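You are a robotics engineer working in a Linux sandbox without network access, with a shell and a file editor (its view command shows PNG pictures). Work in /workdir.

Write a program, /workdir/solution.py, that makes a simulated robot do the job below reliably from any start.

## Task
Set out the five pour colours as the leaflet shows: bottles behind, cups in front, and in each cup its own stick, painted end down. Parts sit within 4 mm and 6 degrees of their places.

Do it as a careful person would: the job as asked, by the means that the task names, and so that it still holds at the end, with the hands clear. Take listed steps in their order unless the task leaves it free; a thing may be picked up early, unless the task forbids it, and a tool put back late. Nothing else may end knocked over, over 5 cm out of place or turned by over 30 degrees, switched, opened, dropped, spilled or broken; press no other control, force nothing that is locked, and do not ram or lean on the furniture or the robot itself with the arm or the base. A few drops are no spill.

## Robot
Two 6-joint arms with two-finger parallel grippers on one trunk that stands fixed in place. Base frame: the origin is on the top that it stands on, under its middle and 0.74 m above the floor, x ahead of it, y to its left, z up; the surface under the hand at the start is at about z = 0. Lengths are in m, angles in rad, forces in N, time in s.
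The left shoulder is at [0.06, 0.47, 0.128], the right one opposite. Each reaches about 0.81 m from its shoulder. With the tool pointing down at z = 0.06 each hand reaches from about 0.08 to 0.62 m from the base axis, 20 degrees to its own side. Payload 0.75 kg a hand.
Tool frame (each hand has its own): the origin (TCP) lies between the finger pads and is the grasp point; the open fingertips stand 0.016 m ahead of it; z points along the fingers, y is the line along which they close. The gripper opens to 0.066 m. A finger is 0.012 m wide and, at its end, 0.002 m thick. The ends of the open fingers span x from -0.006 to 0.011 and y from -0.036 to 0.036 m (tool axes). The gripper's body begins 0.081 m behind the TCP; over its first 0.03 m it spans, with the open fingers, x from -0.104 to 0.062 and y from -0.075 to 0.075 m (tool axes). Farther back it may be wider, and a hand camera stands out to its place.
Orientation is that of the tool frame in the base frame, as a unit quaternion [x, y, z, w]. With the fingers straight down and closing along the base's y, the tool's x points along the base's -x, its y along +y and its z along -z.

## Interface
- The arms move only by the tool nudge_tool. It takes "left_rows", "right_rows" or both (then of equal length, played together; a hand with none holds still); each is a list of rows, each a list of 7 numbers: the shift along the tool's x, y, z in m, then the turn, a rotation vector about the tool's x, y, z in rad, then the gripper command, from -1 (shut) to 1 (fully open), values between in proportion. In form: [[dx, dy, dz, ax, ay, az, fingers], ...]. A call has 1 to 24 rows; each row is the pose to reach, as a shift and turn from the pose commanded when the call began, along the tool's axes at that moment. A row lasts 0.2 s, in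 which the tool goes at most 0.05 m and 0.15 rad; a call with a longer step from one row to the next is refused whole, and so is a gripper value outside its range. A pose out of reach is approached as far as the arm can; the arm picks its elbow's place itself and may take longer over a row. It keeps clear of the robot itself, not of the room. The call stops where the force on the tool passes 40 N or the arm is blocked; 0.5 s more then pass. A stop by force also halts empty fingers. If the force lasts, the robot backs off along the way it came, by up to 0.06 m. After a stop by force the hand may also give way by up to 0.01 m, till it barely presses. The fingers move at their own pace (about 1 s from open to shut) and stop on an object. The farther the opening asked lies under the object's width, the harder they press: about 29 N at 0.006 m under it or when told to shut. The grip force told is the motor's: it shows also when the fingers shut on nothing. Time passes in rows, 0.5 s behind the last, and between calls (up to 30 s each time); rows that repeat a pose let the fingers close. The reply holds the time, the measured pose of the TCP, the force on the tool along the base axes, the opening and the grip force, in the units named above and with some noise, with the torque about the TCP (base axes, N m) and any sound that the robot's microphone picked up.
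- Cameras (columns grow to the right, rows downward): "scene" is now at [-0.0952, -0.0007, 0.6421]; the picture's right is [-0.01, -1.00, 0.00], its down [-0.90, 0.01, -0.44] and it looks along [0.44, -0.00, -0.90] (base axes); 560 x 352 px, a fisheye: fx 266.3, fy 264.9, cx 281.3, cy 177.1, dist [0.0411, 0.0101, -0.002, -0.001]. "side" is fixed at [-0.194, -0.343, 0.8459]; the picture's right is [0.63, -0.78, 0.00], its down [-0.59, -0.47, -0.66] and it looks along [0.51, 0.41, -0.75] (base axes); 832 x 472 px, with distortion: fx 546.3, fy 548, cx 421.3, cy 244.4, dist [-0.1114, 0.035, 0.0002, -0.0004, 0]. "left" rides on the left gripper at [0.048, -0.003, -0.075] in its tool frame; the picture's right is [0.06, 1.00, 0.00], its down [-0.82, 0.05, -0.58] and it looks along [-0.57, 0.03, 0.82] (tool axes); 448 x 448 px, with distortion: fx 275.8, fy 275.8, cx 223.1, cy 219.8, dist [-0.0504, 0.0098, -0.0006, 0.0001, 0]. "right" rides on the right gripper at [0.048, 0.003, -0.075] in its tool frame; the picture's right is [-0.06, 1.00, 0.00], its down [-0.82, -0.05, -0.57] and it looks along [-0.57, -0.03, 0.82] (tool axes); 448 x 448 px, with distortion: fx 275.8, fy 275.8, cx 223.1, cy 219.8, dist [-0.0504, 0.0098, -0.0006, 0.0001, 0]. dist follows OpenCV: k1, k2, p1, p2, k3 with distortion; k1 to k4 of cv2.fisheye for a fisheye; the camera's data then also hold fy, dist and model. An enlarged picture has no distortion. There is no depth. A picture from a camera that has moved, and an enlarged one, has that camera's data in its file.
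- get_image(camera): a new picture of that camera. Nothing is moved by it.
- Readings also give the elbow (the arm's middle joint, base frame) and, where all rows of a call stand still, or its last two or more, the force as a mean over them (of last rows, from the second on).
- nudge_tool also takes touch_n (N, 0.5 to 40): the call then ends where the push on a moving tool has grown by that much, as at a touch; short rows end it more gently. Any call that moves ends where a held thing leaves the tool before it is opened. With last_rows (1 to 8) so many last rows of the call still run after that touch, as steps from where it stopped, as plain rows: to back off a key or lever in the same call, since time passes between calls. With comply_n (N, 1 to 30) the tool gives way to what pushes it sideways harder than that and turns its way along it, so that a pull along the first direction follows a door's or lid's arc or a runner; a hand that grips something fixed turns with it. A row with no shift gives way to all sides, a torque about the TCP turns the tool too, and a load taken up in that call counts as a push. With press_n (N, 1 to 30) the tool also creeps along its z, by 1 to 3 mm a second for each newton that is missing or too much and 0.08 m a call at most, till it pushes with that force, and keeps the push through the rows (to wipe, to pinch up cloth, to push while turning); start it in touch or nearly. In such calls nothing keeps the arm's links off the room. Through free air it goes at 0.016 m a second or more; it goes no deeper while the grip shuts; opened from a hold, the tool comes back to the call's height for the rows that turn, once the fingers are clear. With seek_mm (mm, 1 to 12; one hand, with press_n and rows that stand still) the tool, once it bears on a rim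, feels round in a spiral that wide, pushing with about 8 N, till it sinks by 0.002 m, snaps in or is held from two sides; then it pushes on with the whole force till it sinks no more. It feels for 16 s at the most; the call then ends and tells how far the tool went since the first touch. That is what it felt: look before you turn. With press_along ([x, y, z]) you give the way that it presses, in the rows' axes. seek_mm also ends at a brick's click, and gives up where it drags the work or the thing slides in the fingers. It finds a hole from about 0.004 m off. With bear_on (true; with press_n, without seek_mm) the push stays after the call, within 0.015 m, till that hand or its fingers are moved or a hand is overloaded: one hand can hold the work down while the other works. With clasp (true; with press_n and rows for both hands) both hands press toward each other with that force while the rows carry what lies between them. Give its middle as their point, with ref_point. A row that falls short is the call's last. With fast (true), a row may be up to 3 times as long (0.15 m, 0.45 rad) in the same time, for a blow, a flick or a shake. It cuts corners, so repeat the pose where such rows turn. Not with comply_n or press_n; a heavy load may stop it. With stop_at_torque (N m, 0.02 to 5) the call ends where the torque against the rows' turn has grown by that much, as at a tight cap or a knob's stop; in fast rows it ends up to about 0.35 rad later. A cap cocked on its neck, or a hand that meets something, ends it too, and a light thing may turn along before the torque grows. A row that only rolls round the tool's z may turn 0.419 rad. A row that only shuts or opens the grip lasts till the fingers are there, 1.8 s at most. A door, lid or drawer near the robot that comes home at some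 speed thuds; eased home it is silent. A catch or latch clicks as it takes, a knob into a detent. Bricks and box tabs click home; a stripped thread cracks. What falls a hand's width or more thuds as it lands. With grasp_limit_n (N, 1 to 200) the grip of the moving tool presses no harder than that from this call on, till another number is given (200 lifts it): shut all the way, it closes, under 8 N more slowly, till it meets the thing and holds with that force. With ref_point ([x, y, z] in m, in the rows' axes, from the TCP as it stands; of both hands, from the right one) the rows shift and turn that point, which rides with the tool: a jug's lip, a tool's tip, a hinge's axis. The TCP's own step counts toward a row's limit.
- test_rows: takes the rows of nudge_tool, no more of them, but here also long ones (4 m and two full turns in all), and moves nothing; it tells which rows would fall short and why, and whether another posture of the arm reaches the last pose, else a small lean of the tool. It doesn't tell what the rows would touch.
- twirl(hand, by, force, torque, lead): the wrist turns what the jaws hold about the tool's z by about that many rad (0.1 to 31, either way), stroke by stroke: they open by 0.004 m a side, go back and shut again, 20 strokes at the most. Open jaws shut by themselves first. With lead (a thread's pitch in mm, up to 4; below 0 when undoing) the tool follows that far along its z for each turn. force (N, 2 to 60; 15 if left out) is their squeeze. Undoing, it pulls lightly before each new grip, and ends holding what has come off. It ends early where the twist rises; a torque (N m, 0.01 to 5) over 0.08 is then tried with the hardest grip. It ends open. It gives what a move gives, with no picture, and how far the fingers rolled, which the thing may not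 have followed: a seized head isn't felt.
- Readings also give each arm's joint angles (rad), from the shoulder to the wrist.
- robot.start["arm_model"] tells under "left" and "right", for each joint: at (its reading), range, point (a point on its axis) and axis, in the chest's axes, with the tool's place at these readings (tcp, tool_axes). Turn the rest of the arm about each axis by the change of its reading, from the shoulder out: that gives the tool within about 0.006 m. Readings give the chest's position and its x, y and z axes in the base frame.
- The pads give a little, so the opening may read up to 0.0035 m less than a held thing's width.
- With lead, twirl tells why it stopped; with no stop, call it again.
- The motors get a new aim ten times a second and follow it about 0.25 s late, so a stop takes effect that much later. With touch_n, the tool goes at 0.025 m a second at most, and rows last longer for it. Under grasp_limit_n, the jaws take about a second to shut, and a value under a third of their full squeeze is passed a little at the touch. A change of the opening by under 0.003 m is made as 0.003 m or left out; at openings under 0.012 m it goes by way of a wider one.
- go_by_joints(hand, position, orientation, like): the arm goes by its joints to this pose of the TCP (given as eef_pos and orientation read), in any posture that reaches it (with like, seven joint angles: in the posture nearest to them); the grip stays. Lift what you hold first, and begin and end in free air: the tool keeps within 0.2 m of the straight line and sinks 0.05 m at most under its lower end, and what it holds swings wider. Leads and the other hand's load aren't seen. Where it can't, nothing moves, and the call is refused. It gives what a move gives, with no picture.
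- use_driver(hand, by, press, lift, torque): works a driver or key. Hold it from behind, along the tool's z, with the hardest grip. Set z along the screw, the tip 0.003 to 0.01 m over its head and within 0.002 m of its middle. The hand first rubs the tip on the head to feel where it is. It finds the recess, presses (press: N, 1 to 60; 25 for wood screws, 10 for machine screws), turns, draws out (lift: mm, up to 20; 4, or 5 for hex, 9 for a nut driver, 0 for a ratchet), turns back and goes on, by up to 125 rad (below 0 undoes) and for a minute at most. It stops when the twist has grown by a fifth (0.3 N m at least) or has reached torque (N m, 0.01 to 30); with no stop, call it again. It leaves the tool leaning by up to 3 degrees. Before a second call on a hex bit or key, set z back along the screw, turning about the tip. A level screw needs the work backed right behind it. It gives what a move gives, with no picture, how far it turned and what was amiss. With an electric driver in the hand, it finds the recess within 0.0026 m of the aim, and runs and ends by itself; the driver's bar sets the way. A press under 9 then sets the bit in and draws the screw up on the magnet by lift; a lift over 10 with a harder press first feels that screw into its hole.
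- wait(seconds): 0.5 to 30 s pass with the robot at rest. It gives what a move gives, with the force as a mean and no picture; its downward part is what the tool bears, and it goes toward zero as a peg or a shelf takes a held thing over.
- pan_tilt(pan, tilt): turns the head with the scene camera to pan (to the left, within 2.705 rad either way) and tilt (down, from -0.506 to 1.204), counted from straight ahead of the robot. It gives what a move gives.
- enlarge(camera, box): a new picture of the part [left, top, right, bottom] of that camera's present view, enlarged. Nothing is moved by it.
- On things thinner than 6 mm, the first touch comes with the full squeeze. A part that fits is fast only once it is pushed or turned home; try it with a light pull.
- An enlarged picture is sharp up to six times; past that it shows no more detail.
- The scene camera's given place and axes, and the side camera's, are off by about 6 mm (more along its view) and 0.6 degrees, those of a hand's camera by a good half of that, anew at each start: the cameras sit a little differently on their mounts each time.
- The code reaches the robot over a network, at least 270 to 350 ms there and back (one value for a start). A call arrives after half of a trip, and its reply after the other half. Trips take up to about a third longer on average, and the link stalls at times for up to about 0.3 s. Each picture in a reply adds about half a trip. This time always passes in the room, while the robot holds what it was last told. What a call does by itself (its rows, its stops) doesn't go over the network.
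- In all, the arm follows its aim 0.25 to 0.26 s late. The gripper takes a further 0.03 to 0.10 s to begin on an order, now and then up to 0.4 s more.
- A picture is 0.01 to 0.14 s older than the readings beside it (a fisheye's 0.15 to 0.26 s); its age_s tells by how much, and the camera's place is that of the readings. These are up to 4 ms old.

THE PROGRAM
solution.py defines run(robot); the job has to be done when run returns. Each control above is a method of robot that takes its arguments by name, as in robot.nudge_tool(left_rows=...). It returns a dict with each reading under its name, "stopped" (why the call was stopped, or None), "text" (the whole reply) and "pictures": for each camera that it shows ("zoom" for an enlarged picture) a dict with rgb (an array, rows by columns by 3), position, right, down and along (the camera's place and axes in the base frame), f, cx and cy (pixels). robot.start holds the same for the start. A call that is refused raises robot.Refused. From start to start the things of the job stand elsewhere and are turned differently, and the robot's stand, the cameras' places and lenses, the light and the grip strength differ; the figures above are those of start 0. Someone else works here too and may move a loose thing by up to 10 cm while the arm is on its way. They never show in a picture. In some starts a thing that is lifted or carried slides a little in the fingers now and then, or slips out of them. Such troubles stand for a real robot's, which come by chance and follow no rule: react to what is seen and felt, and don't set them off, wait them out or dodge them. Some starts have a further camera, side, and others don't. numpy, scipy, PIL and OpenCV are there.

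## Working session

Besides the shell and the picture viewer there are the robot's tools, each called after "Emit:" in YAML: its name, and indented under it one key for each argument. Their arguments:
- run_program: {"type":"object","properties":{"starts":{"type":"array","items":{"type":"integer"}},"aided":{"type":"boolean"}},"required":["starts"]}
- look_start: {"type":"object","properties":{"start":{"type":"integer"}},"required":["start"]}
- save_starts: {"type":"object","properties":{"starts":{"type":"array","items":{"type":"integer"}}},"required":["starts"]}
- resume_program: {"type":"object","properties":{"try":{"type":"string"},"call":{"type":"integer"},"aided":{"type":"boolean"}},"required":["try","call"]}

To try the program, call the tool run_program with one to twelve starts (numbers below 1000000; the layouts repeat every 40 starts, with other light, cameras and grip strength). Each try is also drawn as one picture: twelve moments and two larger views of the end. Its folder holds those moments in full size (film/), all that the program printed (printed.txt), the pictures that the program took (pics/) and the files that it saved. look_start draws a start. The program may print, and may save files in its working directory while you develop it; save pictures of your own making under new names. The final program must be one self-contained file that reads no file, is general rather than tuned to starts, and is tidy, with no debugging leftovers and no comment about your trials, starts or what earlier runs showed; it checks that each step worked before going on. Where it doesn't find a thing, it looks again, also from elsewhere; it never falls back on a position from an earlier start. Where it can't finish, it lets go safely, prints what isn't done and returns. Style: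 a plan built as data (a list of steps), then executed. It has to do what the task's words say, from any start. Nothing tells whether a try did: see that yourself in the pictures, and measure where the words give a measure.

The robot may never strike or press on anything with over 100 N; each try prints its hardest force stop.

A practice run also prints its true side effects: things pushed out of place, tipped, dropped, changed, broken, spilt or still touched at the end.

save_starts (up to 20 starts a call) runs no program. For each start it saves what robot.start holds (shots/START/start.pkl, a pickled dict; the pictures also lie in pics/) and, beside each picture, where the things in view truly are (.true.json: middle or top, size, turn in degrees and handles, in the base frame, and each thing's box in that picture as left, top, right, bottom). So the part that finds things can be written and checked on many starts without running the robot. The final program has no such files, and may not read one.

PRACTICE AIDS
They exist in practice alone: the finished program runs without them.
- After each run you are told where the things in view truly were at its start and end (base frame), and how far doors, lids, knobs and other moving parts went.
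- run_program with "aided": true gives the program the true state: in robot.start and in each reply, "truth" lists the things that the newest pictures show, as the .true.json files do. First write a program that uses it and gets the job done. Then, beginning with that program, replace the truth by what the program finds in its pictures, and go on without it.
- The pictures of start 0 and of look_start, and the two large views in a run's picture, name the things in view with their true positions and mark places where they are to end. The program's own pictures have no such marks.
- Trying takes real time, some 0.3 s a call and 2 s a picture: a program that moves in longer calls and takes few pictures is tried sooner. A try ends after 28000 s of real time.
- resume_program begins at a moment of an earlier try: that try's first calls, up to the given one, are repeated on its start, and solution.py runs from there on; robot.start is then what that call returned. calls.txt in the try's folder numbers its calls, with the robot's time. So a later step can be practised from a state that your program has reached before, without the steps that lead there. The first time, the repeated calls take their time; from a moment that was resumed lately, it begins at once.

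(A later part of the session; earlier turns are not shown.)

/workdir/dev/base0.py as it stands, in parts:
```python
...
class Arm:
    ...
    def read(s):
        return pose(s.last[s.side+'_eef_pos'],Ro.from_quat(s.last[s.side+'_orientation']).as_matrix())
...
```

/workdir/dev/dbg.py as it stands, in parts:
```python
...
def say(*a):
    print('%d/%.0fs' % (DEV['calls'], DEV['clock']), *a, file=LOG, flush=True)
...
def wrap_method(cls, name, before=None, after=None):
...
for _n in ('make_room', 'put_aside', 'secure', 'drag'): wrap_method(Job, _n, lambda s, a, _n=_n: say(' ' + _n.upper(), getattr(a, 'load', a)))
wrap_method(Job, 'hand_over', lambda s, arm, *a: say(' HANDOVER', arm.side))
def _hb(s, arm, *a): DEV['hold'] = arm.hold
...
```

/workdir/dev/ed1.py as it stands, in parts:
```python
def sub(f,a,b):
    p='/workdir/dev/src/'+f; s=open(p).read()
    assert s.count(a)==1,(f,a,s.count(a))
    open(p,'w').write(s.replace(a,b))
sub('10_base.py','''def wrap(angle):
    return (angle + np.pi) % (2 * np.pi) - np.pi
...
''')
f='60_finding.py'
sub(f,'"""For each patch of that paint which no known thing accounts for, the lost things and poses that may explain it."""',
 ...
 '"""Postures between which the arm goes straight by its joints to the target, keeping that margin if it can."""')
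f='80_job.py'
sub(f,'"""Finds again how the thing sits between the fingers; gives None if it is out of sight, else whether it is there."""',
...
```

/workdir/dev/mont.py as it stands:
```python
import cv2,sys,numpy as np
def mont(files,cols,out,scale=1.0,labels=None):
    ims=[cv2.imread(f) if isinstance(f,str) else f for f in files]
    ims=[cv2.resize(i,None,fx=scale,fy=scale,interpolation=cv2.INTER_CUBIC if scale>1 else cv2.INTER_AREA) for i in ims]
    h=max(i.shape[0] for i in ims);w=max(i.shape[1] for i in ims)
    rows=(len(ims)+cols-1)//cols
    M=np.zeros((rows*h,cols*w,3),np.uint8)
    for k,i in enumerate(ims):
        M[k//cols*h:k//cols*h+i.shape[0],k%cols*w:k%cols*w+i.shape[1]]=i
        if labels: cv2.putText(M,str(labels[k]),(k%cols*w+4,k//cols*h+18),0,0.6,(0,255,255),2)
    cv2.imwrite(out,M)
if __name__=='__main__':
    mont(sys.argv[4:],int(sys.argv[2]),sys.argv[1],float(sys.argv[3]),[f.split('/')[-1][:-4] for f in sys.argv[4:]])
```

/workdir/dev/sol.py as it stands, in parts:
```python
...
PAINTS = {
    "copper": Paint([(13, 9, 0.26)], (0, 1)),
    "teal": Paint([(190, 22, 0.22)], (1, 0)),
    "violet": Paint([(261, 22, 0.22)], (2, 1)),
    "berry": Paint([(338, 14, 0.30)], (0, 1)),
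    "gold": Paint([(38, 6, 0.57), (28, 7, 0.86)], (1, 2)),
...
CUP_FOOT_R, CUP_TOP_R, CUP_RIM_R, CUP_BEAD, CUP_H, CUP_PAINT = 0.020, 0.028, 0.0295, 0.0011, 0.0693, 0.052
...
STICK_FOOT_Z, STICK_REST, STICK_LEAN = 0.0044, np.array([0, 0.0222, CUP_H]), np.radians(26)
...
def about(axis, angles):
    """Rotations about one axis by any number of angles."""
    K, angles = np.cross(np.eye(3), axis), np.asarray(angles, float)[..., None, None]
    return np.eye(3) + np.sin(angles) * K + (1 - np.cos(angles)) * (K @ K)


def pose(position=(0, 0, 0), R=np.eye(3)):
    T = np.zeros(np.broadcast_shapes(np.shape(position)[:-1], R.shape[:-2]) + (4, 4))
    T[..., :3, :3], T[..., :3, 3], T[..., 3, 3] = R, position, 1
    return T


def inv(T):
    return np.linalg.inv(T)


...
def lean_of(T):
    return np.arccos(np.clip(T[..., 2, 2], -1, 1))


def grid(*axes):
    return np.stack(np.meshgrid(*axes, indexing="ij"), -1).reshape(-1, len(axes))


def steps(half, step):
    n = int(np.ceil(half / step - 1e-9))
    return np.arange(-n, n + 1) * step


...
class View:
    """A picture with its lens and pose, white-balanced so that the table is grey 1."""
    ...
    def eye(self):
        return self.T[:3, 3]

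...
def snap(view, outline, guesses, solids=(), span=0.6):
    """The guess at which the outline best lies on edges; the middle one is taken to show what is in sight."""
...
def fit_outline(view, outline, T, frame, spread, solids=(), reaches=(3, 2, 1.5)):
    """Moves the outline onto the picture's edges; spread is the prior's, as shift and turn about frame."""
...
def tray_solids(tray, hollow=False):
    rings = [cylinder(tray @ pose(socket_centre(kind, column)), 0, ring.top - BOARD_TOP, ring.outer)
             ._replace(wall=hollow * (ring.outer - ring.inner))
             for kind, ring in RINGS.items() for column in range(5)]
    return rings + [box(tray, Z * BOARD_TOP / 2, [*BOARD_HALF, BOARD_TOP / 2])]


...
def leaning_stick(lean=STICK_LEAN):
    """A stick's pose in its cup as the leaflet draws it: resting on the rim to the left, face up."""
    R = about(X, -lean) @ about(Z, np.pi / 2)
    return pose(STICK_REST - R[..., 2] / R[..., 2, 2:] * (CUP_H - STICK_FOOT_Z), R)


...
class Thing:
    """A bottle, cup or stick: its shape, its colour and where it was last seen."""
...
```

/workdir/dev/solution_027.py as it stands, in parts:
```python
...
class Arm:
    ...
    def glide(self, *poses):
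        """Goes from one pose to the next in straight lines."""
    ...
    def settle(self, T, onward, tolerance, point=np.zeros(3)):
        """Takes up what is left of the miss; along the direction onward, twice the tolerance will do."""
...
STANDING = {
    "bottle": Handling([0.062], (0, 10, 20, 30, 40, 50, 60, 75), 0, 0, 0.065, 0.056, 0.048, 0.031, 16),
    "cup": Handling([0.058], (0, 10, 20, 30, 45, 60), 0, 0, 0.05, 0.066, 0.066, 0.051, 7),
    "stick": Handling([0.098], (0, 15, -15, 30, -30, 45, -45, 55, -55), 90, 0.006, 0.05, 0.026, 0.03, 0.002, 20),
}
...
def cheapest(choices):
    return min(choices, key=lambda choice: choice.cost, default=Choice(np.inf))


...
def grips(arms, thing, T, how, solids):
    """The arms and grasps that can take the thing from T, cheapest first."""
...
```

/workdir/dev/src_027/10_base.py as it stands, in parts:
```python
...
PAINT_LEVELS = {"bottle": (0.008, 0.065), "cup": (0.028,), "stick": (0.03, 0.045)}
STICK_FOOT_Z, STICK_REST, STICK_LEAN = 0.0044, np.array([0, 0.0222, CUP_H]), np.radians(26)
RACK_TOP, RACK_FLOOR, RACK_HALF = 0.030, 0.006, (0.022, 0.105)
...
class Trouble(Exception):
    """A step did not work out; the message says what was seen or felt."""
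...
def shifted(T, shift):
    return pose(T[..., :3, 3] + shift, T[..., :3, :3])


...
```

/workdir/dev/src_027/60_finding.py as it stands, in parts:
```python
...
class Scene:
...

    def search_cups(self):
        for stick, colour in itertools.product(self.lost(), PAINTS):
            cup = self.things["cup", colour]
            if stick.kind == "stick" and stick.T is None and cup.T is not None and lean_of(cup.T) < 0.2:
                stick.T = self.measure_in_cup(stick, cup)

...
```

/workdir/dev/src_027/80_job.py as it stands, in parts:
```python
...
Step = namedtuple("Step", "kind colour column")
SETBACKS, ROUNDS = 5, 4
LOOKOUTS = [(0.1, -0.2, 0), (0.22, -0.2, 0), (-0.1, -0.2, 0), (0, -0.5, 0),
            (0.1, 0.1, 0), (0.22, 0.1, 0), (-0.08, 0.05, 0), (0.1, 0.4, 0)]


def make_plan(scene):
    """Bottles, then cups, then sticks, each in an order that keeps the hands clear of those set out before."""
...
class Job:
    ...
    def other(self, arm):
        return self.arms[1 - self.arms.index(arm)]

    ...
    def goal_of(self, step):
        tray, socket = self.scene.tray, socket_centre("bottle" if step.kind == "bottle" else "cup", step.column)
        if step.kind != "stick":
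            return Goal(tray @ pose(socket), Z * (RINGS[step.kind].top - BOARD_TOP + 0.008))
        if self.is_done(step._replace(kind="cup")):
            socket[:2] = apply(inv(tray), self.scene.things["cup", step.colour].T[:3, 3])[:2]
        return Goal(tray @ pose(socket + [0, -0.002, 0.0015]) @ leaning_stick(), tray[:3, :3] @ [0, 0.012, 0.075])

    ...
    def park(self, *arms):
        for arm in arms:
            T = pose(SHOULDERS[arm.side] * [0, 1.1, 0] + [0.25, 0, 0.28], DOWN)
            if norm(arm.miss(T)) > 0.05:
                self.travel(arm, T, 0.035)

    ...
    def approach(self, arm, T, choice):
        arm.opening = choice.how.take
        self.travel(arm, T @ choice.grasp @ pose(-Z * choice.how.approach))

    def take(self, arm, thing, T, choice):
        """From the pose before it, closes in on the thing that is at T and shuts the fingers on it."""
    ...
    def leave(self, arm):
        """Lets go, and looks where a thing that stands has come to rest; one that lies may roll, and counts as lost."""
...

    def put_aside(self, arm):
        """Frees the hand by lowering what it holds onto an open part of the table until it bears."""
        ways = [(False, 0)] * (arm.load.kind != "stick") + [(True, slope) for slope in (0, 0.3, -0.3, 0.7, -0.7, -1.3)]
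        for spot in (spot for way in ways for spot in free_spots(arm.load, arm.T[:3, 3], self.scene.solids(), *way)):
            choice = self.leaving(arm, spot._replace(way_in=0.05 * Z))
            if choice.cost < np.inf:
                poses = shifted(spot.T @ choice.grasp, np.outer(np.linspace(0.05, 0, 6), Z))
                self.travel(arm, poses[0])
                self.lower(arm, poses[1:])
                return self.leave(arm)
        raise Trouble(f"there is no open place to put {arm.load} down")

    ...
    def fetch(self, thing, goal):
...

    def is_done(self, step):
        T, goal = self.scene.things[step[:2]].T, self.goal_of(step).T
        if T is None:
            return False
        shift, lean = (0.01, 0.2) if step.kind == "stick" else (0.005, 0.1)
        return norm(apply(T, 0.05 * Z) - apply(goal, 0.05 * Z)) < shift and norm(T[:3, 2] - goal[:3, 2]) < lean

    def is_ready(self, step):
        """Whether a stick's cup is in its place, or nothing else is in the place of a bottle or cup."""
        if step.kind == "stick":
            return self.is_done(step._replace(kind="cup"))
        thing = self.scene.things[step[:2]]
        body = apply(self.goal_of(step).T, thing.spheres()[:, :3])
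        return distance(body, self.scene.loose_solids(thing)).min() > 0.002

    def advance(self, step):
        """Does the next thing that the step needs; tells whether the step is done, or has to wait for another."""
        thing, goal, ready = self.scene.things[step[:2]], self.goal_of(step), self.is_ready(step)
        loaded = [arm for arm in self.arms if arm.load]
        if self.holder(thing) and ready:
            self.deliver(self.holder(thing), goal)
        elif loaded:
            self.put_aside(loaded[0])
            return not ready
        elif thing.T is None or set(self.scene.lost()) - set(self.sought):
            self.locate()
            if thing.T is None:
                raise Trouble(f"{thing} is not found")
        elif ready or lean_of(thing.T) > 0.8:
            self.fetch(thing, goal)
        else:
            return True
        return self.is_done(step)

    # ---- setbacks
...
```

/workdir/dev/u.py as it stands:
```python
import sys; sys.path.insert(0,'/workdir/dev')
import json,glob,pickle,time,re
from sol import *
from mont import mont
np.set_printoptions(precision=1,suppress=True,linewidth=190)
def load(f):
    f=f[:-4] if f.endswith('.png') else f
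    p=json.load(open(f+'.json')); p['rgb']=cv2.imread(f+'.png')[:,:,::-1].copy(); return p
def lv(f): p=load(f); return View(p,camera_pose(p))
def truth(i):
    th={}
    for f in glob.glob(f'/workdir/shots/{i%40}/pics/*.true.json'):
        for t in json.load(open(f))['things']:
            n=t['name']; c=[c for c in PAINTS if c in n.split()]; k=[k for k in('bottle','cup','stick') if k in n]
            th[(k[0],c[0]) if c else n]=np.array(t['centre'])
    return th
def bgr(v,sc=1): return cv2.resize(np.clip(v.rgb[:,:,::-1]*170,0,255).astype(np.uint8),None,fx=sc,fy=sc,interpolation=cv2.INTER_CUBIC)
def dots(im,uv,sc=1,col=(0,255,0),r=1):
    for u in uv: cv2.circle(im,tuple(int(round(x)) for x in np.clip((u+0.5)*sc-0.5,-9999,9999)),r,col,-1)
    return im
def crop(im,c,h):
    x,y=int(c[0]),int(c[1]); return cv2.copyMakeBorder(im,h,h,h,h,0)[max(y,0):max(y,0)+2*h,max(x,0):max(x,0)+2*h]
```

View /workdir/dev/m.png

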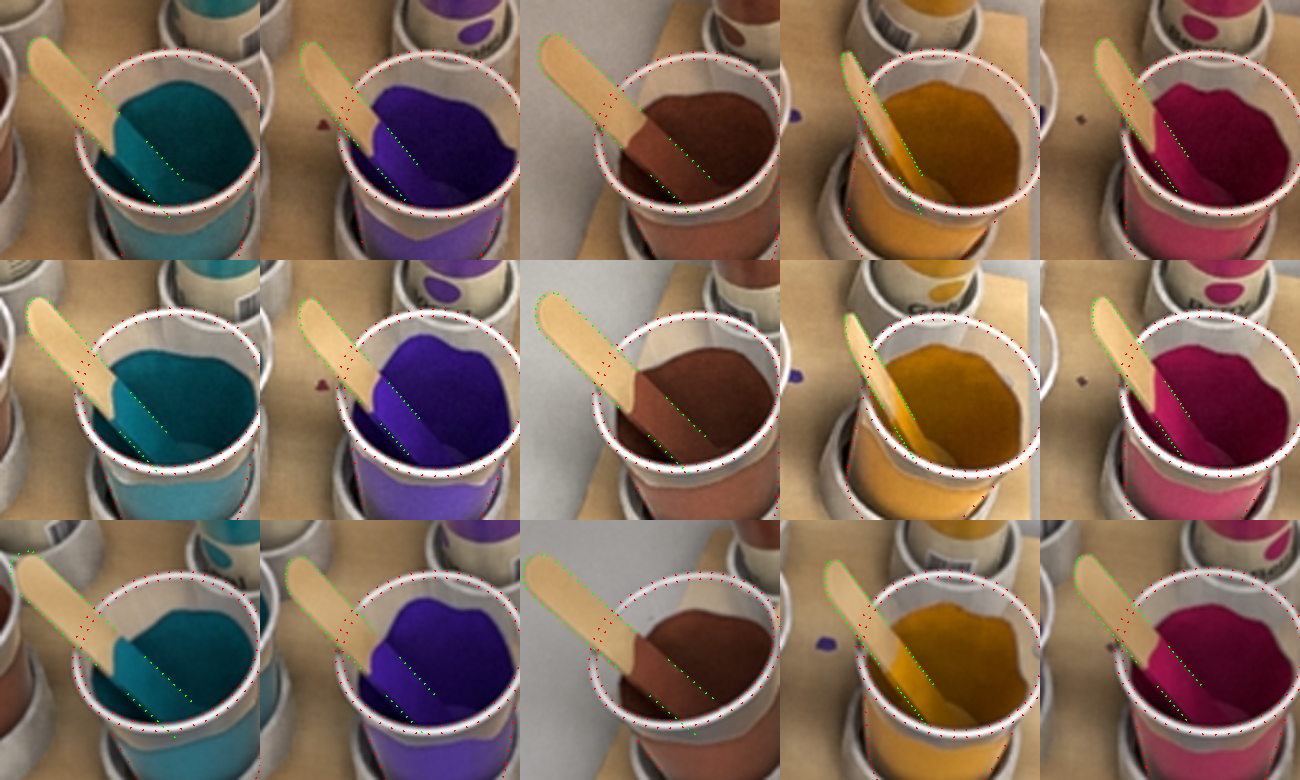

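```bash
cd /workdir/dev; cat > yw5.py <<'EOF'
from u import *
import sol
R=[r for r in pickle.load(open('yw.pkl','rb')) if abs((r['t']['yaw']+90)%180-90)<25]
rr=[(r['t']['centre'][1]-r['cup']['centre'][1]+(CUP_H-(r['t']['centre'][2]-0.012))*np.tan(np.radians(r['t']['tilt']))) for r in R]
print('true rest',np.mean(rr),np.std(rr))
def az_of(L):
    p=L[:3,3]+L[:3,2]*(CUP_H-L[2,3])/L[2,2]
    return np.degrees(np.arctan2(-p[0],p[1]))
E=[]
for r in R:
    yaw=(r['t']['yaw']+90)%180-90
    view=View(r['picture'],r['T'],r['white']); tray=r['tray']
    cup=Thing('cup',r['c']); cup.T=r['things']['cup',r['c']]; stick=Thing('stick',r['c'])
    rm = fit_outline(view, cup.outline, cup.T, cup.T, [0.002] * 3 + [0.001] * 3, tray_solids(tray))
    out=[list(PAINTS).index(r['c']),yaw]
    for rad in (0.0218,0.0214,0.021):
        sol.STICK_REST[1]=rad
        foot, solids = pose(rm.T[:3, 3], tray[:3, :3]), cup.solids()[:1]
        heading, aside, lean = grid(steps(0.18, 0.03), steps(0.06, 0.03), STICK_LEAN + 0.03 + steps(0.06, 0.02)).T
        guesses = pose(R=about(Z, heading)) @ pose(sol.STICK_REST, about(Y, aside)) @ pose(-sol.STICK_REST) @ leaning_stick(lean)
        T = snap(view, stick.outline, foot @ guesses, solids, 1)
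        f0 = fit_outline(view, stick.outline, T, T, [0.002] * 3 + [0.02, 0.02, 0.1], solids)
        rest=T@pose(Z*0.0722)
        f1 = fit_outline(view, stick.outline, T, rest, [0.0003,0.001,0.0007,0.04, 0.03, 0.03], solids)
        out+=[az_of(inv(foot)@x)-yaw for x in (T,f0.T,f1.T)]+[np.degrees(lean_of(f1.T))-r['t']['tilt']]
    E.append(out)
E=np.array(E); np.set_printoptions(precision=1,suppress=True,linewidth=180)
for i,c in enumerate(PAINTS):
    e=E[E[:,0]==i]; print(c[:4],e[:,2:].mean(0),e[:,2:].std(0))
print('all ',E[:,2:].mean(0),E[:,2:].std(0)); print(abs(E[:,2:]).max(0))
EOF
python3 yw5.py
```

```text
true rest 0.021970849815250357 0.0004883161753483096
copp [-1.2 -0.9 -1.4  0.9 -0.7 -0.6 -0.8  0.  -0.  -0.2 -0.2 -0.2] [1.  1.1 1.1 1.9 1.3 1.3 1.2 1.8 1.3 1.2 1.1 1.7]
teal [-1.2 -2.  -1.8 -0.6 -0.8 -1.7 -1.1 -0.5 -0.  -1.5 -0.4 -0. ] [1.8 1.9 1.5 1.9 1.4 1.8 1.5 2.  1.6 1.8 1.5 1.8]
viol [-1.5 -1.4 -2.2 -0.7 -0.6 -0.8 -1.4  0.5  0.1 -0.6 -0.5  0.3] [1.2 1.1 1.2 2.1 1.3 1.3 1.2 1.3 1.2 1.1 1.3 1.5]
berr [-0.6 -0.5 -1.7 -1.   0.1 -0.2 -0.9 -0.1  0.5  0.3  0.1  0.7] [1.2 1.2 1.3 1.  1.2 1.2 1.5 1.2 1.3 1.3 1.6 1. ]
gold [ 0.3  0.6  0.  -0.9  1.4  0.7  1.2 -0.1  1.3  0.9  2.3  0.7] [1.4 1.3 1.8 1.3 1.3 1.1 2.  1.4 1.6 1.5 2.1 1.3]
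all  [-0.8 -0.8 -1.4 -0.5 -0.1 -0.5 -0.6 -0.1  0.4 -0.2  0.3  0.3] [1.5 1.6 1.6 1.8 1.5 1.6 1.8 1.6 1.5 1.6 1.9 1.5]
[4.  5.5 5.2 5.6 4.6 5.  5.7 5.7 5.3 4.9 7.3 4.9]
```

```bash
cd /workdir/dev; cat > yw6.py <<'EOF'
from u import *
import sol
R=[r for r in pickle.load(open('yw.pkl','rb')) if abs((r['t']['yaw']+90)%180-90)<25]
def az_of(L):
    p=L[:3,3]+L[:3,2]*(CUP_H-L[2,3])/L[2,2]
    return np.degrees(np.arctan2(-p[0],p[1]))
K=[1,1]
def thickened(edge, thickness, eye):
    near=((eye - edge.points) * edge.across).sum(1)>0
    k=np.where(near,-K[0],K[1])*np.sign(eye[0])
    return edge._replace(points=edge.points + np.outer(k, X) * thickness / 2)
sol.thickened=thickened
sol.STICK_REST[1]=0.022
E=[]
for r in R:
    yaw=(r['t']['yaw']+90)%180-90
    view=View(r['picture'],r['T'],r['white']); tray=r['tray']
    cup=Thing('cup',r['c']); cup.T=r['things']['cup',r['c']]; stick=Thing('stick',r['c'])
    rm = fit_outline(view, cup.outline, cup.T, cup.T, [0.002] * 3 + [0.001] * 3, tray_solids(tray))
    out=[list(PAINTS).index(r['c']),yaw]
    for K[:] in ((1,1),(0.4,1),(0,1),(-0.5,1),(-1,1)):
        foot, solids = pose(rm.T[:3, 3], tray[:3, :3]), cup.solids()[:1]
        heading, aside, lean = grid(steps(0.18, 0.03), steps(0.06, 0.03), STICK_LEAN + 0.03 + steps(0.06, 0.02)).T
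        guesses = pose(R=about(Z, heading)) @ pose(sol.STICK_REST, about(Y, aside)) @ pose(-sol.STICK_REST) @ leaning_stick(lean)
        T = snap(view, stick.outline, foot @ guesses, solids, 1)
        f0 = fit_outline(view, stick.outline, T, T, [0.002] * 3 + [0.02, 0.02, 0.1], solids)
        out+=[az_of(inv(foot)@x)-yaw for x in (T,f0.T)]+[f0.share*10]
    E.append(out)
E=np.array(E); np.set_printoptions(precision=1,suppress=True,linewidth=200)
for i,c in enumerate(PAINTS):
    e=E[E[:,0]==i]; print(c[:4],e[:,2:].mean(0),e[:,2:].std(0))
print('all ',E[:,2:].mean(0),E[:,2:].std(0)); print(abs(E[:,2:]).max(0))
EOF
python3 yw6.py
```

```text
copp [-1.7 -1.1  8.6 -1.1 -0.8  8.7 -1.  -0.8  8.7 -1.  -0.8  8.7 -1.2 -0.9  8.8] [1.1 1.1 0.3 1.  1.1 0.4 1.  1.1 0.4 1.1 1.1 0.4 1.1 1.1 0.4]
teal [-1.7 -2.3  8.7 -1.4 -2.   8.8 -1.3 -1.9  8.7 -1.2 -1.9  8.7 -1.2 -1.9  8.7] [1.5 1.8 0.4 1.5 1.6 0.3 1.4 1.5 0.4 1.2 1.3 0.4 1.3 1.2 0.4]
viol [-1.7 -1.6  8.6 -1.5 -1.5  8.6 -1.6 -1.6  8.5 -1.6 -1.8  8.4 -1.7 -2.1  8.4] [1.1 1.1 0.5 1.  1.  0.4 1.1 1.1 0.5 1.3 1.2 0.5 1.3 1.3 0.5]
berr [-0.8 -0.7  8.2 -1.1 -0.9  8.1 -1.5 -1.2  8.1 -1.4 -1.4  8.3 -1.2 -1.9  8.2] [1.1 1.3 0.6 1.3 1.4 0.6 1.1 1.3 0.6 1.1 1.1 0.5 1.2 1.2 0.6]
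gold [-0.1  0.3  8.6 -0.4 -0.3  8.5 -0.6 -0.5  8.5 -0.4 -0.7  8.5 -0.2 -1.1  8.4] [1.5 1.1 0.5 1.3 1.5 0.5 1.3 1.2 0.5 1.4 1.3 0.5 1.6 1.2 0.5]
all  [-1.1 -1.1  8.5 -1.1 -1.1  8.5 -1.2 -1.2  8.5 -1.1 -1.3  8.5 -1.1 -1.6  8.5] [1.5 1.6 0.5 1.3 1.5 0.5 1.2 1.3 0.5 1.3 1.3 0.5 1.4 1.3 0.5]
[4.4 5.6 9.6 4.  4.4 9.4 4.  4.4 9.4 4.7 4.2 9.4 4.7 4.3 9.6]
```

```bash
cd /workdir/dev; cat > yw7.py <<'EOF'
from u import *
import sol
R=[r for r in pickle.load(open('yw.pkl','rb')) if abs((r['t']['yaw']+90)%180-90)<25]
def az_of(L):
    p=L[:3,3]+L[:3,2]*(CUP_H-L[2,3])/L[2,2]
    return np.degrees(np.arctan2(-p[0],p[1]))
sol.STICK_REST[1]=0.0214
E=[]
for r in R:
    yaw=(r['t']['yaw']+90)%180-90
    view=View(r['picture'],r['T'],r['white']); tray=r['tray']
    cup=Thing('cup',r['c']); cup.T=r['things']['cup',r['c']]; stick=Thing('stick',r['c'])
    rm = fit_outline(view, cup.outline, cup.T, cup.T, [0.002] * 3 + [0.001] * 3, tray_solids(tray))
    out=[list(PAINTS).index(r['c']),yaw]
    foot, solids = pose(rm.T[:3, 3], tray[:3, :3]), cup.solids()[:1]
    heading, aside, lean = grid(steps(0.21, 0.03), steps(0.06, 0.03), STICK_LEAN + 0.03 + steps(0.06, 0.02)).T
    guesses = pose(R=about(Z, heading)) @ pose(sol.STICK_REST, about(Y, aside)) @ pose(-sol.STICK_REST) @ leaning_stick(lean)
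    T = snap(view, stick.outline, foot @ guesses, solids, 1)
    F=[fit_outline(view, stick.outline, T, T, sp, solids,re) for sp,re in (([0.002] * 3 + [0.02, 0.02, 0.1],(3,2,1.5)),([0.0005] * 3 + [0.005, 0.01, 0.05],(2,1.5)),([0.0003] * 3 + [0.003, 0.005, 0.03],(1.5,)),([0.001] * 3 + [0.01, 0.01, 0.03],(1.5,1.5)))]
    out+=[az_of(inv(foot)@x)-yaw for x in [T]+[f.T for f in F]]+[f.share*10 for f in F]
    E.append(out)
E=np.array(E); np.set_printoptions(precision=1,suppress=True,linewidth=200)
for i,c in enumerate(PAINTS):
    e=E[E[:,0]==i]; print(c[:4],e[:,2:].mean(0),e[:,2:7].std(0))
print('all ',E[:,2:].mean(0),E[:,2:7].std(0)); print(abs(E[:,2:7]).max(0),E[:,7:].min(0))
print([np.polyfit(E[:,1],E[:,i],1).round(2) for i in range(2,7)], set(np.shape(r['picture']['rgb']) for r in R), np.percentile([r['picture']['f'] for r in R],[0,50,100]))
EOF
python3 yw7.py
```

```text
copp [-0.7 -0.6 -0.6 -0.6 -0.7  8.7  8.7  8.8  8.6] [1.3 1.3 1.3 1.3 1.3]
teal [-0.8 -1.7 -1.1 -0.8 -1.1  8.7  8.9  8.6  8.7] [1.4 1.8 1.8 1.5 1.7]
viol [-0.6 -0.8 -0.4 -0.3 -0.3  8.5  8.5  8.2  8.3] [1.3 1.3 1.2 1.2 1.2]
berr [ 0.1 -0.2  0.2  0.4  0.4  8.1  7.9  7.6  7.7] [1.2 1.2 0.9 0.9 0.8]
gold [1.7 0.6 0.9 1.4 0.9 8.5 8.2 8.  8.2] [1.3 1.2 1.1 1.  1.2]
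all  [-0.  -0.5 -0.2  0.1 -0.1  8.5  8.4  8.2  8.3] [1.6 1.6 1.5 1.4 1.5]
[4.6 5.  4.4 3.4 3.8] [6.9 6.3 5.1 6. ]
[array([ 0.1, -0.3]), array([-0.1, -0.4]), array([-0. , -0.1]), array([0., 0.]), array([-0.1, -0. ])] {(560, 560, 3)} [792.9 872.3 907.9]
```

```bash
cd /workdir/dev; cat > ed2.py <<'EOF'
def sub(f,a,b):
    p='/workdir/dev/src/'+f; s=open(p).read()
    assert s.count(a)==1,(f,a,s.count(a))
    open(p,'w').write(s.replace(a,b))
sub('10_base.py','np.array([0, 0.0222, CUP_H])','np.array([0, 0.0214, CUP_H])')
sub('60_finding.py','steps(0.18, 0.03), steps(0.06, 0.03)','steps(0.21, 0.03), steps(0.06, 0.03)')
sub('60_finding.py','''    def search_cups(self):
''','''    def askew(self, stick):
        """How far behind the leftmost point of its cup's rim the stick rests."""
        T = inv(pose(self.things["cup", stick.colour].T[:3, 3], self.tray[:3, :3])) @ stick.T
        return T[0, 3] + T[0, 2] * (CUP_H - T[2, 3]) / T[2, 2]

    def search_cups(self):
''')
f='80_job.py'
sub(f,'''SETBACKS, ROUNDS = 5, 4
''','''SETBACKS, ROUNDS = 5, 4
# A stick is let go just clear of the cup, and a little behind its place, as the head sees a held one too far back.
STICK_LET_GO = np.array([0.001, -0.0012, 0.0015])
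# How far along the rim a stick may rest from its place: as aimed for, and at the most.
ASKEW_AIMED, ASKEW_ALLOWED = STICK_REST[1] * np.radians([3.5, 5.5])
''')
sub(f,'tray @ pose(socket + [0, -0.002, 0.0015]) @ leaning_stick()','tray @ pose(socket + STICK_LET_GO) @ leaning_stick()')
sub(f,'''    def put_aside(self, arm):
''','''    def straighten(self, stick, goal):
        """Takes a stick that rests askew in its cup by its top and moves it along the rim."""
        miss = self.scene.askew(stick) * self.scene.tray[:3, 0]
        T = shifted(goal.T, miss)
        choice = cheapest(grips(self.arms, stick, T, STANDING["stick"], self.scene.solids(stick)))
        if choice.cost == np.inf:
            raise Trouble(f"no hand can get at {stick}")
        arm = choice.arm
        self.park(self.other(arm))
        self.approach(arm, T, choice)
        self.take(arm, stick, T, choice)
        tool = shifted(arm.T, -miss)
        arm.glide(tool)
        arm.settle(tool, Z, 0.0009)
        self.leave(arm)

    def put_aside(self, arm):
''')
sub(f,'''    def is_done(self, step):
        T, goal''','''    def is_placed(self, step):
        T, goal''')
sub(f,'''    def is_ready(self, step):
''','''    def is_done(self, step, askew=ASKEW_ALLOWED):
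        thing = self.scene.things[step[:2]]
        return self.is_placed(step) and (step.kind != "stick" or abs(self.scene.askew(thing)) < askew)

    def is_ready(self, step):
''')
sub(f,'''        elif ready or lean_of(thing.T) > 0.8:
            self.fetch(thing, goal)
        else:
            return True
        return self.is_done(step)
''','''        elif self.is_done(step, ASKEW_AIMED) or not ready and lean_of(thing.T) < 0.8:
            return True
        elif self.is_placed(step):
            self.straighten(thing, goal)
        else:
            self.fetch(thing, goal)
        return self.is_done(step, ASKEW_AIMED)
''')
sub(f,'''        thing = self.scene.things[step[:2]]
        return self.is_placed(step) and (step.kind != "stick" or abs(self.scene.askew(thing)) < askew)
''','''        if step.kind != "stick":
            return self.is_placed(step)
        stick = self.scene.things[step[:2]]
        return self.is_placed(step) and self.is_ready(step) and abs(self.scene.askew(stick)) < askew
''')
s=open('dbg.py').read()
s=s.replace("wrap_method(Job, 'hand_over'","wrap_method(Job, 'straighten', lambda s, t, g: say(' STRAIGHTEN', t, 'seen %.1f' % -np.degrees(s.scene.askew(t) / STICK_REST[1]), 'true', DEV['truth'].get(('stick', t.colour), {}).get('yaw')), lambda r, s, t, g: say(' STRAIGHTENED', t, None if t.T is None else 'seen %.1f' % -np.degrees(s.scene.askew(t) / STICK_REST[1]), 'true', DEV['truth'].get(('stick', t.colour), {}).get('yaw'), DEV['truth'].get(('stick', t.colour), {}).get('tilt')))\nwrap_method(Job, 'hand_over'")
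open('dbg.py','w').write(s)
open('skew.py','w').write('''# ---- test aid: lets sticks go off their place so that straighten gets exercised
_place = Job.place
def _skewed(s, arm, goal, grasp):
    if arm.load.kind == 'stick' and lean_of(goal.T) < 0.8:
        DEV['n'] = DEV.get('n', int(abs(s.robot.start['left_eef_pos'][0]) * 1e4)) + 1
        goal = goal._replace(T=shifted(goal.T, X * 0.0028 * (-1) ** DEV['n']))
    return _place(s, arm, goal, grasp)
Job.place = _skewed
''')
EOF
python3 ed2.py; python3 build.py; python3 lint.py; timeout 300 python3 sim.py 0 2 1 2>&1 | tail -3; python3 build.py dbg skew
```

```text
unused top run
0 0.00 undone [] t 30 route 21 max 3.8 way 41.6 top 0.17 34 ['hand:vios', 'hand:gols']
1 0.00 undone [] t 33 route 25 max 9.0 way 39.9 top 0.18 34 ['hand:vios']
Counter({'stops3': 42, 'stops2': 28, 'stops4': 22, 'stops5': 5})
```

Emit:
run_program:
  starts: [101,102,103,106,107,110]
  aided: true

```text
start 101: the program ran to its end; ended at 1161 s after 517 calls; force stops 0; side effects: none; picture: runs/028_start101/film.png
truly, at the start (base frame, m): sealed copper bottle middle [0.3, -0.187, 0.052], turned -97.0 degrees; copper class cup middle [0.491, 0.447, 0.035], turned -103.0 degrees; copper tipped stick middle [0.455, -0.083, 0.063], turned -90.0 degrees; sealed teal bottle middle [0.437, -0.2, 0.052], turned -79.0 degrees; teal class cup middle [0.398, 0.537, 0.035], turned -34.0 degrees; teal tipped stick middle [0.455, 0.037, 0.063], turned -90.0 degrees; sealed violet bottle middle [0.382, -0.141, 0.052], turned -72.0 degrees; violet class cup middle [0.39, 0.388, 0.035], turned 77.0 degrees; violet tipped stick middle [0.455, -0.123, 0.063], turned -90.0 degrees; sealed berry bottle middle [0.143, -0.11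, 0.052], turned -46.0 degrees; berry class cup middle [0.227, 0.414, 0.035], turned -138.0 degrees; berry tipped stick middle [0.455, 0.002, 0.063], turned -90.0 degrees; sealed gold bottle middle [0.304, -0.243, 0.052], turned -65.0 degrees; gold class cup middle [0.209, 0.574, 0.035], turned -14.0 degrees; gold tipped stick middle [0.455, -0.043, 0.063], turned -90.0 degrees; kitchen roll middle [0.72, 0.7, 0.115], turned -70.0 degrees
truly, at the end (base frame, m): sealed copper bottle middle [0.332, 0.309, 0.064], turned -97.0 degrees; copper class cup middle [0.261, 0.308, 0.047], turned -152.0 degrees; copper tipped stick middle [0.261, 0.323, 0.067], turned 2.0 degrees; sealed teal bottle middle [0.332, 0.229, 0.064], turned -79.0 degrees; teal class cup middle [0.261, 0.229, 0.047], turned -94.0 degrees; teal tipped stick middle [0.259, 0.244, 0.067], turned -178.0 degrees; sealed violet bottle middle [0.331, 0.15, 0.064], turned 48.0 degrees; violet class cup middle [0.26, 0.15, 0.047], turned 58.0 degrees; violet tipped stick middle [0.26, 0.164, 0.067], turned 1.0 degrees; sealed berry bottle middle [0.332, 0.07, 0.064], turned -16.0 degrees; berry class cup middle [0.26, 0.069, 0.047], turned -178.0 degrees; berry tipped stick middle [0.259, 0.084, 0.068], turned -178.0 degrees; sealed gold bottle middle [0.332, -0.01, 0.064], turned -95.0 degrees; gold class cup middle [0.259, -0.01, 0.047], turned -85.0 degrees; gold tipped stick middle [0.258, 0.005, 0.067], turned 2.0 degrees
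calls 517 real 1088

start 102: the program ran to its end; ended at 1176 s after 541 calls; force stops 0; side effects: none; picture: runs/028_start102/film.png
truly, at the start (base frame, m): sealed copper bottle middle [0.23, -0.256, 0.052], turned -115.0 degrees; copper class cup middle [0.401, 0.389, 0.035], turned -121.0 degrees; copper tipped stick middle [0.455, -0.133, 0.063], turned -90.0 degrees; sealed teal bottle middle [0.504, -0.259, 0.052], turned -109.0 degrees; teal class cup middle [0.438, 0.479, 0.035], turned 5.0 degrees; teal tipped stick middle [0.455, -0.013, 0.063], turned -90.0 degrees; sealed violet bottle middle [0.392, -0.104, 0.052], turned 179.0 degrees; violet class cup middle [0.442, 0.26, 0.035], turned 42.0 degrees; violet tipped stick middle [0.455, -0.173, 0.063], turned -90.0 degrees; sealed berry bottle middle [0.158, -0.18, 0.052], turned -16.0 degrees; berry class cup middle [0.225, 0.378, 0.035], turned 137.0 degrees; berry tipped stick middle [0.455, -0.048, 0.063], turned -90.0 degrees; sealed gold bottle middle [0.347, -0.289, 0.052], turned -50.0 degrees; gold class cup middle [0.258, 0.482, 0.035], turned 128.0 degrees; gold tipped stick middle [0.455, -0.093, 0.063], turned -90.0 degrees; kitchen roll middle [0.72, 0.65, 0.115], turned -70.0 degrees
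truly, at the end (base frame, m): sealed copper bottle middle [0.333, 0.259, 0.064], turned -125.0 degrees; copper class cup middle [0.26, 0.259, 0.047], turned -161.0 degrees; copper tipped stick middle [0.26, 0.274, 0.068], turned 0.0 degrees; sealed teal bottle middle [0.333, 0.179, 0.064], turned -92.0 degrees; teal class cup middle [0.261, 0.179, 0.047], turned -76.0 degrees; teal tipped stick middle [0.259, 0.194, 0.067], turned 4.0 degrees; sealed violet bottle middle [0.333, 0.099, 0.064], turned -92.0 degrees; violet class cup middle [0.261, 0.099, 0.047], turned 22.0 degrees; violet tipped stick middle [0.261, 0.113, 0.067], turned 1.0 degrees; sealed berry bottle middle [0.333, 0.02, 0.064], turned -26.0 degrees; berry class cup middle [0.26, 0.018, 0.047], turned 116.0 degrees; berry tipped stick middle [0.262, 0.033, 0.067], turned -1.0 degrees; sealed gold bottle middle [0.333, -0.059, 0.064], turned -30.0 degrees; gold class cup middle [0.261, -0.061, 0.047], turned 88.0 degrees; gold tipped stick middle [0.261, -0.049, 0.065], turned 180.0 degrees
calls 541 real 1103

start 103: the program ran to its end; ended at 1372 s after 619 calls; force stops 0; side effects: none; picture: runs/028_start103/film.png
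truly, at the start (base frame, m): sealed copper bottle middle [0.169, -0.247, 0.052], turned -130.0 degrees; copper class cup middle [0.521, 0.322, 0.035], turned -84.0 degrees; copper tipped stick middle [0.455, -0.183, 0.063], turned -90.0 degrees; sealed teal bottle middle [0.498, -0.291, 0.052], turned -39.0 degrees; teal class cup middle [0.516, 0.466, 0.035], turned -119.0 degrees; teal tipped stick middle [0.455, -0.063, 0.063], turned -90.0 degrees; sealed violet bottle middle [0.365, -0.204, 0.052], turned -94.0 degrees; violet class cup middle [0.435, 0.279, 0.035], turned -30.0 degrees; violet tipped stick middle [0.455, -0.223, 0.063], turned -90.0 degrees; sealed berry bottle middle [0.246, -0.228, 0.052], turned 12.0 degrees; berry class cup middle [0.259, 0.356, 0.035], turned 113.0 degrees; berry tipped stick middle [0.455, -0.098, 0.063], turned -90.0 degrees; sealed gold bottle middle [0.267, -0.31, 0.052], turned -72.0 degrees; gold class cup middle [0.367, 0.423, 0.035], turned -158.0 degrees; gold tipped stick middle [0.455, -0.143, 0.063], turned -90.0 degrees; kitchen roll middle [0.72, 0.6, 0.115], turned -70.0 degrees
truly, at the end (base frame, m): sealed copper bottle middle [0.333, 0.209, 0.064], turned -160.0 degrees; copper class cup middle [0.261, 0.21, 0.047], turned -114.0 degrees; copper tipped stick middle [0.262, 0.225, 0.067], turned 179.0 degrees; sealed teal bottle middle [0.333, 0.129, 0.064], turned -19.0 degrees; teal class cup middle [0.261, 0.128, 0.047], turned -170.0 degrees; teal tipped stick middle [0.26, 0.143, 0.067], turned 3.0 degrees; sealed violet bottle middle [0.332, 0.051, 0.064], turned -74.0 degrees; violet class cup middle [0.261, 0.049, 0.047], turned -50.0 degrees; violet tipped stick middle [0.261, 0.064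, 0.067], turned 180.0 degrees; sealed berry bottle middle [0.333, -0.029, 0.064], turned 12.0 degrees; berry class cup middle [0.261, -0.032, 0.047], turned 95.0 degrees; berry tipped stick middle [0.264, -0.018, 0.066], turned 3.0 degrees; sealed gold bottle middle [0.333, -0.109, 0.064], turned -63.0 degrees; gold class cup middle [0.261, -0.111, 0.047], turned 153.0 degrees; gold tipped stick middle [0.263, -0.096, 0.067], turned 179.0 degrees
gold cup: the gold cup is not where it was
calls 619 real 1284

start 106: the program ran to its end; ended at 1059 s after 487 calls; force stops 0; side effects: none; picture: runs/028_start106/film.png
truly, at the start (base frame, m): sealed copper bottle middle [0.179, -0.198, 0.052], turned -135.0 degrees; copper class cup middle [0.483, 0.379, 0.035], turned -85.0 degrees; copper tipped stick middle [0.455, -0.133, 0.063], turned -90.0 degrees; sealed teal bottle middle [0.491, -0.232, 0.052], turned -91.0 degrees; teal class cup middle [0.386, 0.49, 0.035], turned -11.0 degrees; teal tipped stick middle [0.455, -0.013, 0.063], turned -90.0 degrees; sealed violet bottle middle [0.352, -0.194, 0.052], turned -99.0 degrees; violet class cup middle [0.457, 0.216, 0.035], turned 11.0 degrees; violet tipped stick middle [0.455, -0.173, 0.063], turned -90.0 degrees; sealed berry bottle middle [0.183, -0.107, 0.052], turned -51.0 degrees; berry class cup middle [0.192, 0.362, 0.035], turned 85.0 degrees; berry tipped stick middle [0.455, -0.048, 0.063], turned -90.0 degrees; sealed gold bottle middle [0.226, -0.304, 0.052], turned 15.0 degrees; gold class cup middle [0.295, 0.356, 0.035], turned -174.0 degrees; gold tipped stick middle [0.455, -0.093, 0.063], turned -90.0 degrees; kitchen roll middle [0.72, 0.65, 0.115], turned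 -70.0 degrees
truly, at the end (base frame, m): sealed copper bottle middle [0.332, 0.26, 0.064], turned -125.0 degrees; copper class cup middle [0.262, 0.259, 0.047], turned -125.0 degrees; copper tipped stick middle [0.262, 0.274, 0.067], turned 1.0 degrees; sealed teal bottle middle [0.333, 0.18, 0.064], turned -41.0 degrees; teal class cup middle [0.261, 0.178, 0.047], turned -61.0 degrees; teal tipped stick middle [0.261, 0.193, 0.067], turned 0.0 degrees; sealed violet bottle middle [0.333, 0.1, 0.064], turned -79.0 degrees; violet class cup middle [0.261, 0.098, 0.047], turned -9.0 degrees; violet tipped stick middle [0.26, 0.113, 0.067], turned 179.0 degrees; sealed berry bottle middle [0.332, 0.019, 0.064], turned -31.0 degrees; berry class cup middle [0.261, 0.019, 0.047], turned 55.0 degrees; berry tipped stick middle [0.261, 0.031, 0.065], turned 2.0 degrees; sealed gold bottle middle [0.332, -0.06, 0.064], turned 25.0 degrees; gold class cup middle [0.261, -0.061, 0.047], turned 176.0 degrees; gold tipped stick middle [0.26, -0.048, 0.066], turned 179.0 degrees
calls 487 real 1027

start 107: the program ran to its end; ended at 1233 s after 573 calls; force stops 0; side effects: none; picture: runs/028_start107/film.png
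truly, at the start (base frame, m): sealed copper bottle middle [0.143, -0.247, 0.052], turned -69.0 degrees; copper class cup middle [0.383, 0.345, 0.035], turned -89.0 degrees; copper tipped stick middle [0.455, -0.183, 0.063], turned -90.0 degrees; sealed teal bottle middle [0.535, -0.309, 0.052], turned -67.0 degrees; teal class cup middle [0.471, 0.374, 0.035], turned 11.0 degrees; teal tipped stick middle [0.455, -0.063, 0.063], turned -90.0 degrees; sealed violet bottle middle [0.362, -0.255, 0.052], turned 47.0 degrees; violet class cup middle [0.423, 0.183, 0.035], turned -1.0 degrees; violet tipped stick middle [0.455, -0.223, 0.063], turned -90.0 degrees; sealed berry bottle middle [0.253, -0.244, 0.052], turned -88.0 degrees; berry class cup middle [0.197, 0.364, 0.035], turned 106.0 degrees; berry tipped stick middle [0.455, -0.098, 0.063], turned -90.0 degrees; sealed gold bottle middle [0.316, -0.331, 0.052], turned -103.0 degrees; gold class cup middle [0.344, 0.48, 0.035], turned 159.0 degrees; gold tipped stick middle [0.455, -0.143, 0.063], turned -90.0 degrees; kitchen roll middle [0.72, 0.6, 0.115], turned -70.0 degrees
truly, at the end (base frame, m): sealed copper bottle middle [0.333, 0.21, 0.064], turned -99.0 degrees; copper class cup middle [0.26, 0.208, 0.047], turned -119.0 degrees; copper tipped stick middle [0.26, 0.223, 0.067], turned 178.0 degrees; sealed teal bottle middle [0.333, 0.13, 0.064], turned -77.0 degrees; teal class cup middle [0.26, 0.128, 0.047], turned -29.0 degrees; teal tipped stick middle [0.26, 0.143, 0.067], turned 1.0 degrees; sealed violet bottle middle [0.333, 0.05, 0.064], turned 77.0 degrees; violet class cup middle [0.261, 0.05, 0.047], turned -2.0 degrees; violet tipped stick middle [0.26, 0.065, 0.067], turned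 -178.0 degrees; sealed berry bottle middle [0.332, -0.029, 0.064], turned -78.0 degrees; berry class cup middle [0.262, -0.031, 0.047], turned 76.0 degrees; berry tipped stick middle [0.263, -0.018, 0.066], turned 3.0 degrees; sealed gold bottle middle [0.333, -0.109, 0.064], turned -93.0 degrees; gold class cup middle [0.26, -0.11, 0.047], turned 110.0 degrees; gold tipped stick middle [0.261, -0.096, 0.067], turned -178.0 degrees
calls 573 real 1191

start 110: the program ran to its end; ended at 1208 s after 538 calls; force stops 0; side effects: none; picture: runs/028_start110/film.png
truly, at the start (base frame, m): sealed copper bottle middle [0.27, -0.311, 0.052], turned 173.0 degrees; copper class cup middle [0.442, 0.347, 0.035], turned -96.0 degrees; copper tipped stick middle [0.455, -0.183, 0.063], turned -90.0 degrees; sealed teal bottle middle [0.54, -0.266, 0.052], turned 124.0 degrees; teal class cup middle [0.36, 0.494, 0.035], turned -7.0 degrees; teal tipped stick middle [0.455, -0.063, 0.063], turned -90.0 degrees; sealed violet bottle middle [0.332, -0.241, 0.052], turned -101.0 degrees; violet class cup middle [0.459, 0.165, 0.035], turned 42.0 degrees; violet tipped stick middle [0.455, -0.223, 0.063], turned -90.0 degrees; sealed berry bottle middle [0.268, -0.208, 0.052], turned -77.0 degrees; berry class cup middle [0.26, 0.338, 0.035], turned 105.0 degrees; berry tipped stick middle [0.455, -0.098, 0.063], turned -90.0 degrees; sealed gold bottle middle [0.37, -0.353, 0.052], turned -98.0 degrees; gold class cup middle [0.165, 0.313, 0.035], turned -158.0 degrees; gold tipped stick middle [0.455, -0.143, 0.063], turned -90.0 degrees; kitchen roll middle [0.72, 0.6, 0.115], turned -70.0 degrees
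truly, at the end (base frame, m): sealed copper bottle middle [0.333, 0.21, 0.064], turned 173.0 degrees; copper class cup middle [0.261, 0.208, 0.047], turned -135.0 degrees; copper tipped stick middle [0.26, 0.223, 0.067], turned -179.0 degrees; sealed teal bottle middle [0.333, 0.129, 0.064], turned 118.0 degrees; teal class cup middle [0.26, 0.128, 0.047], turned -67.0 degrees; teal tipped stick middle [0.259, 0.143, 0.067], turned 2.0 degrees; sealed violet bottle middle [0.333, 0.051, 0.064], turned -171.0 degrees; violet class cup middle [0.26, 0.048, 0.047], turned 21.0 degrees; violet tipped stick middle [0.26, 0.063, 0.067], turned 0.0 degrees; sealed berry bottle middle [0.332, -0.029, 0.064], turned -72.0 degrees; berry class cup middle [0.261, -0.031, 0.047], turned 86.0 degrees; berry tipped stick middle [0.26, -0.017, 0.067], turned 1.0 degrees; sealed gold bottle middle [0.333, -0.109, 0.064], turned -57.0 degrees; gold class cup middle [0.26, -0.111, 0.047], turned 81.0 degrees; gold tipped stick middle [0.261, -0.095, 0.068], turned 177.0 degrees
violet cup: the violet cup is not where it was
calls 538 real 1137
```

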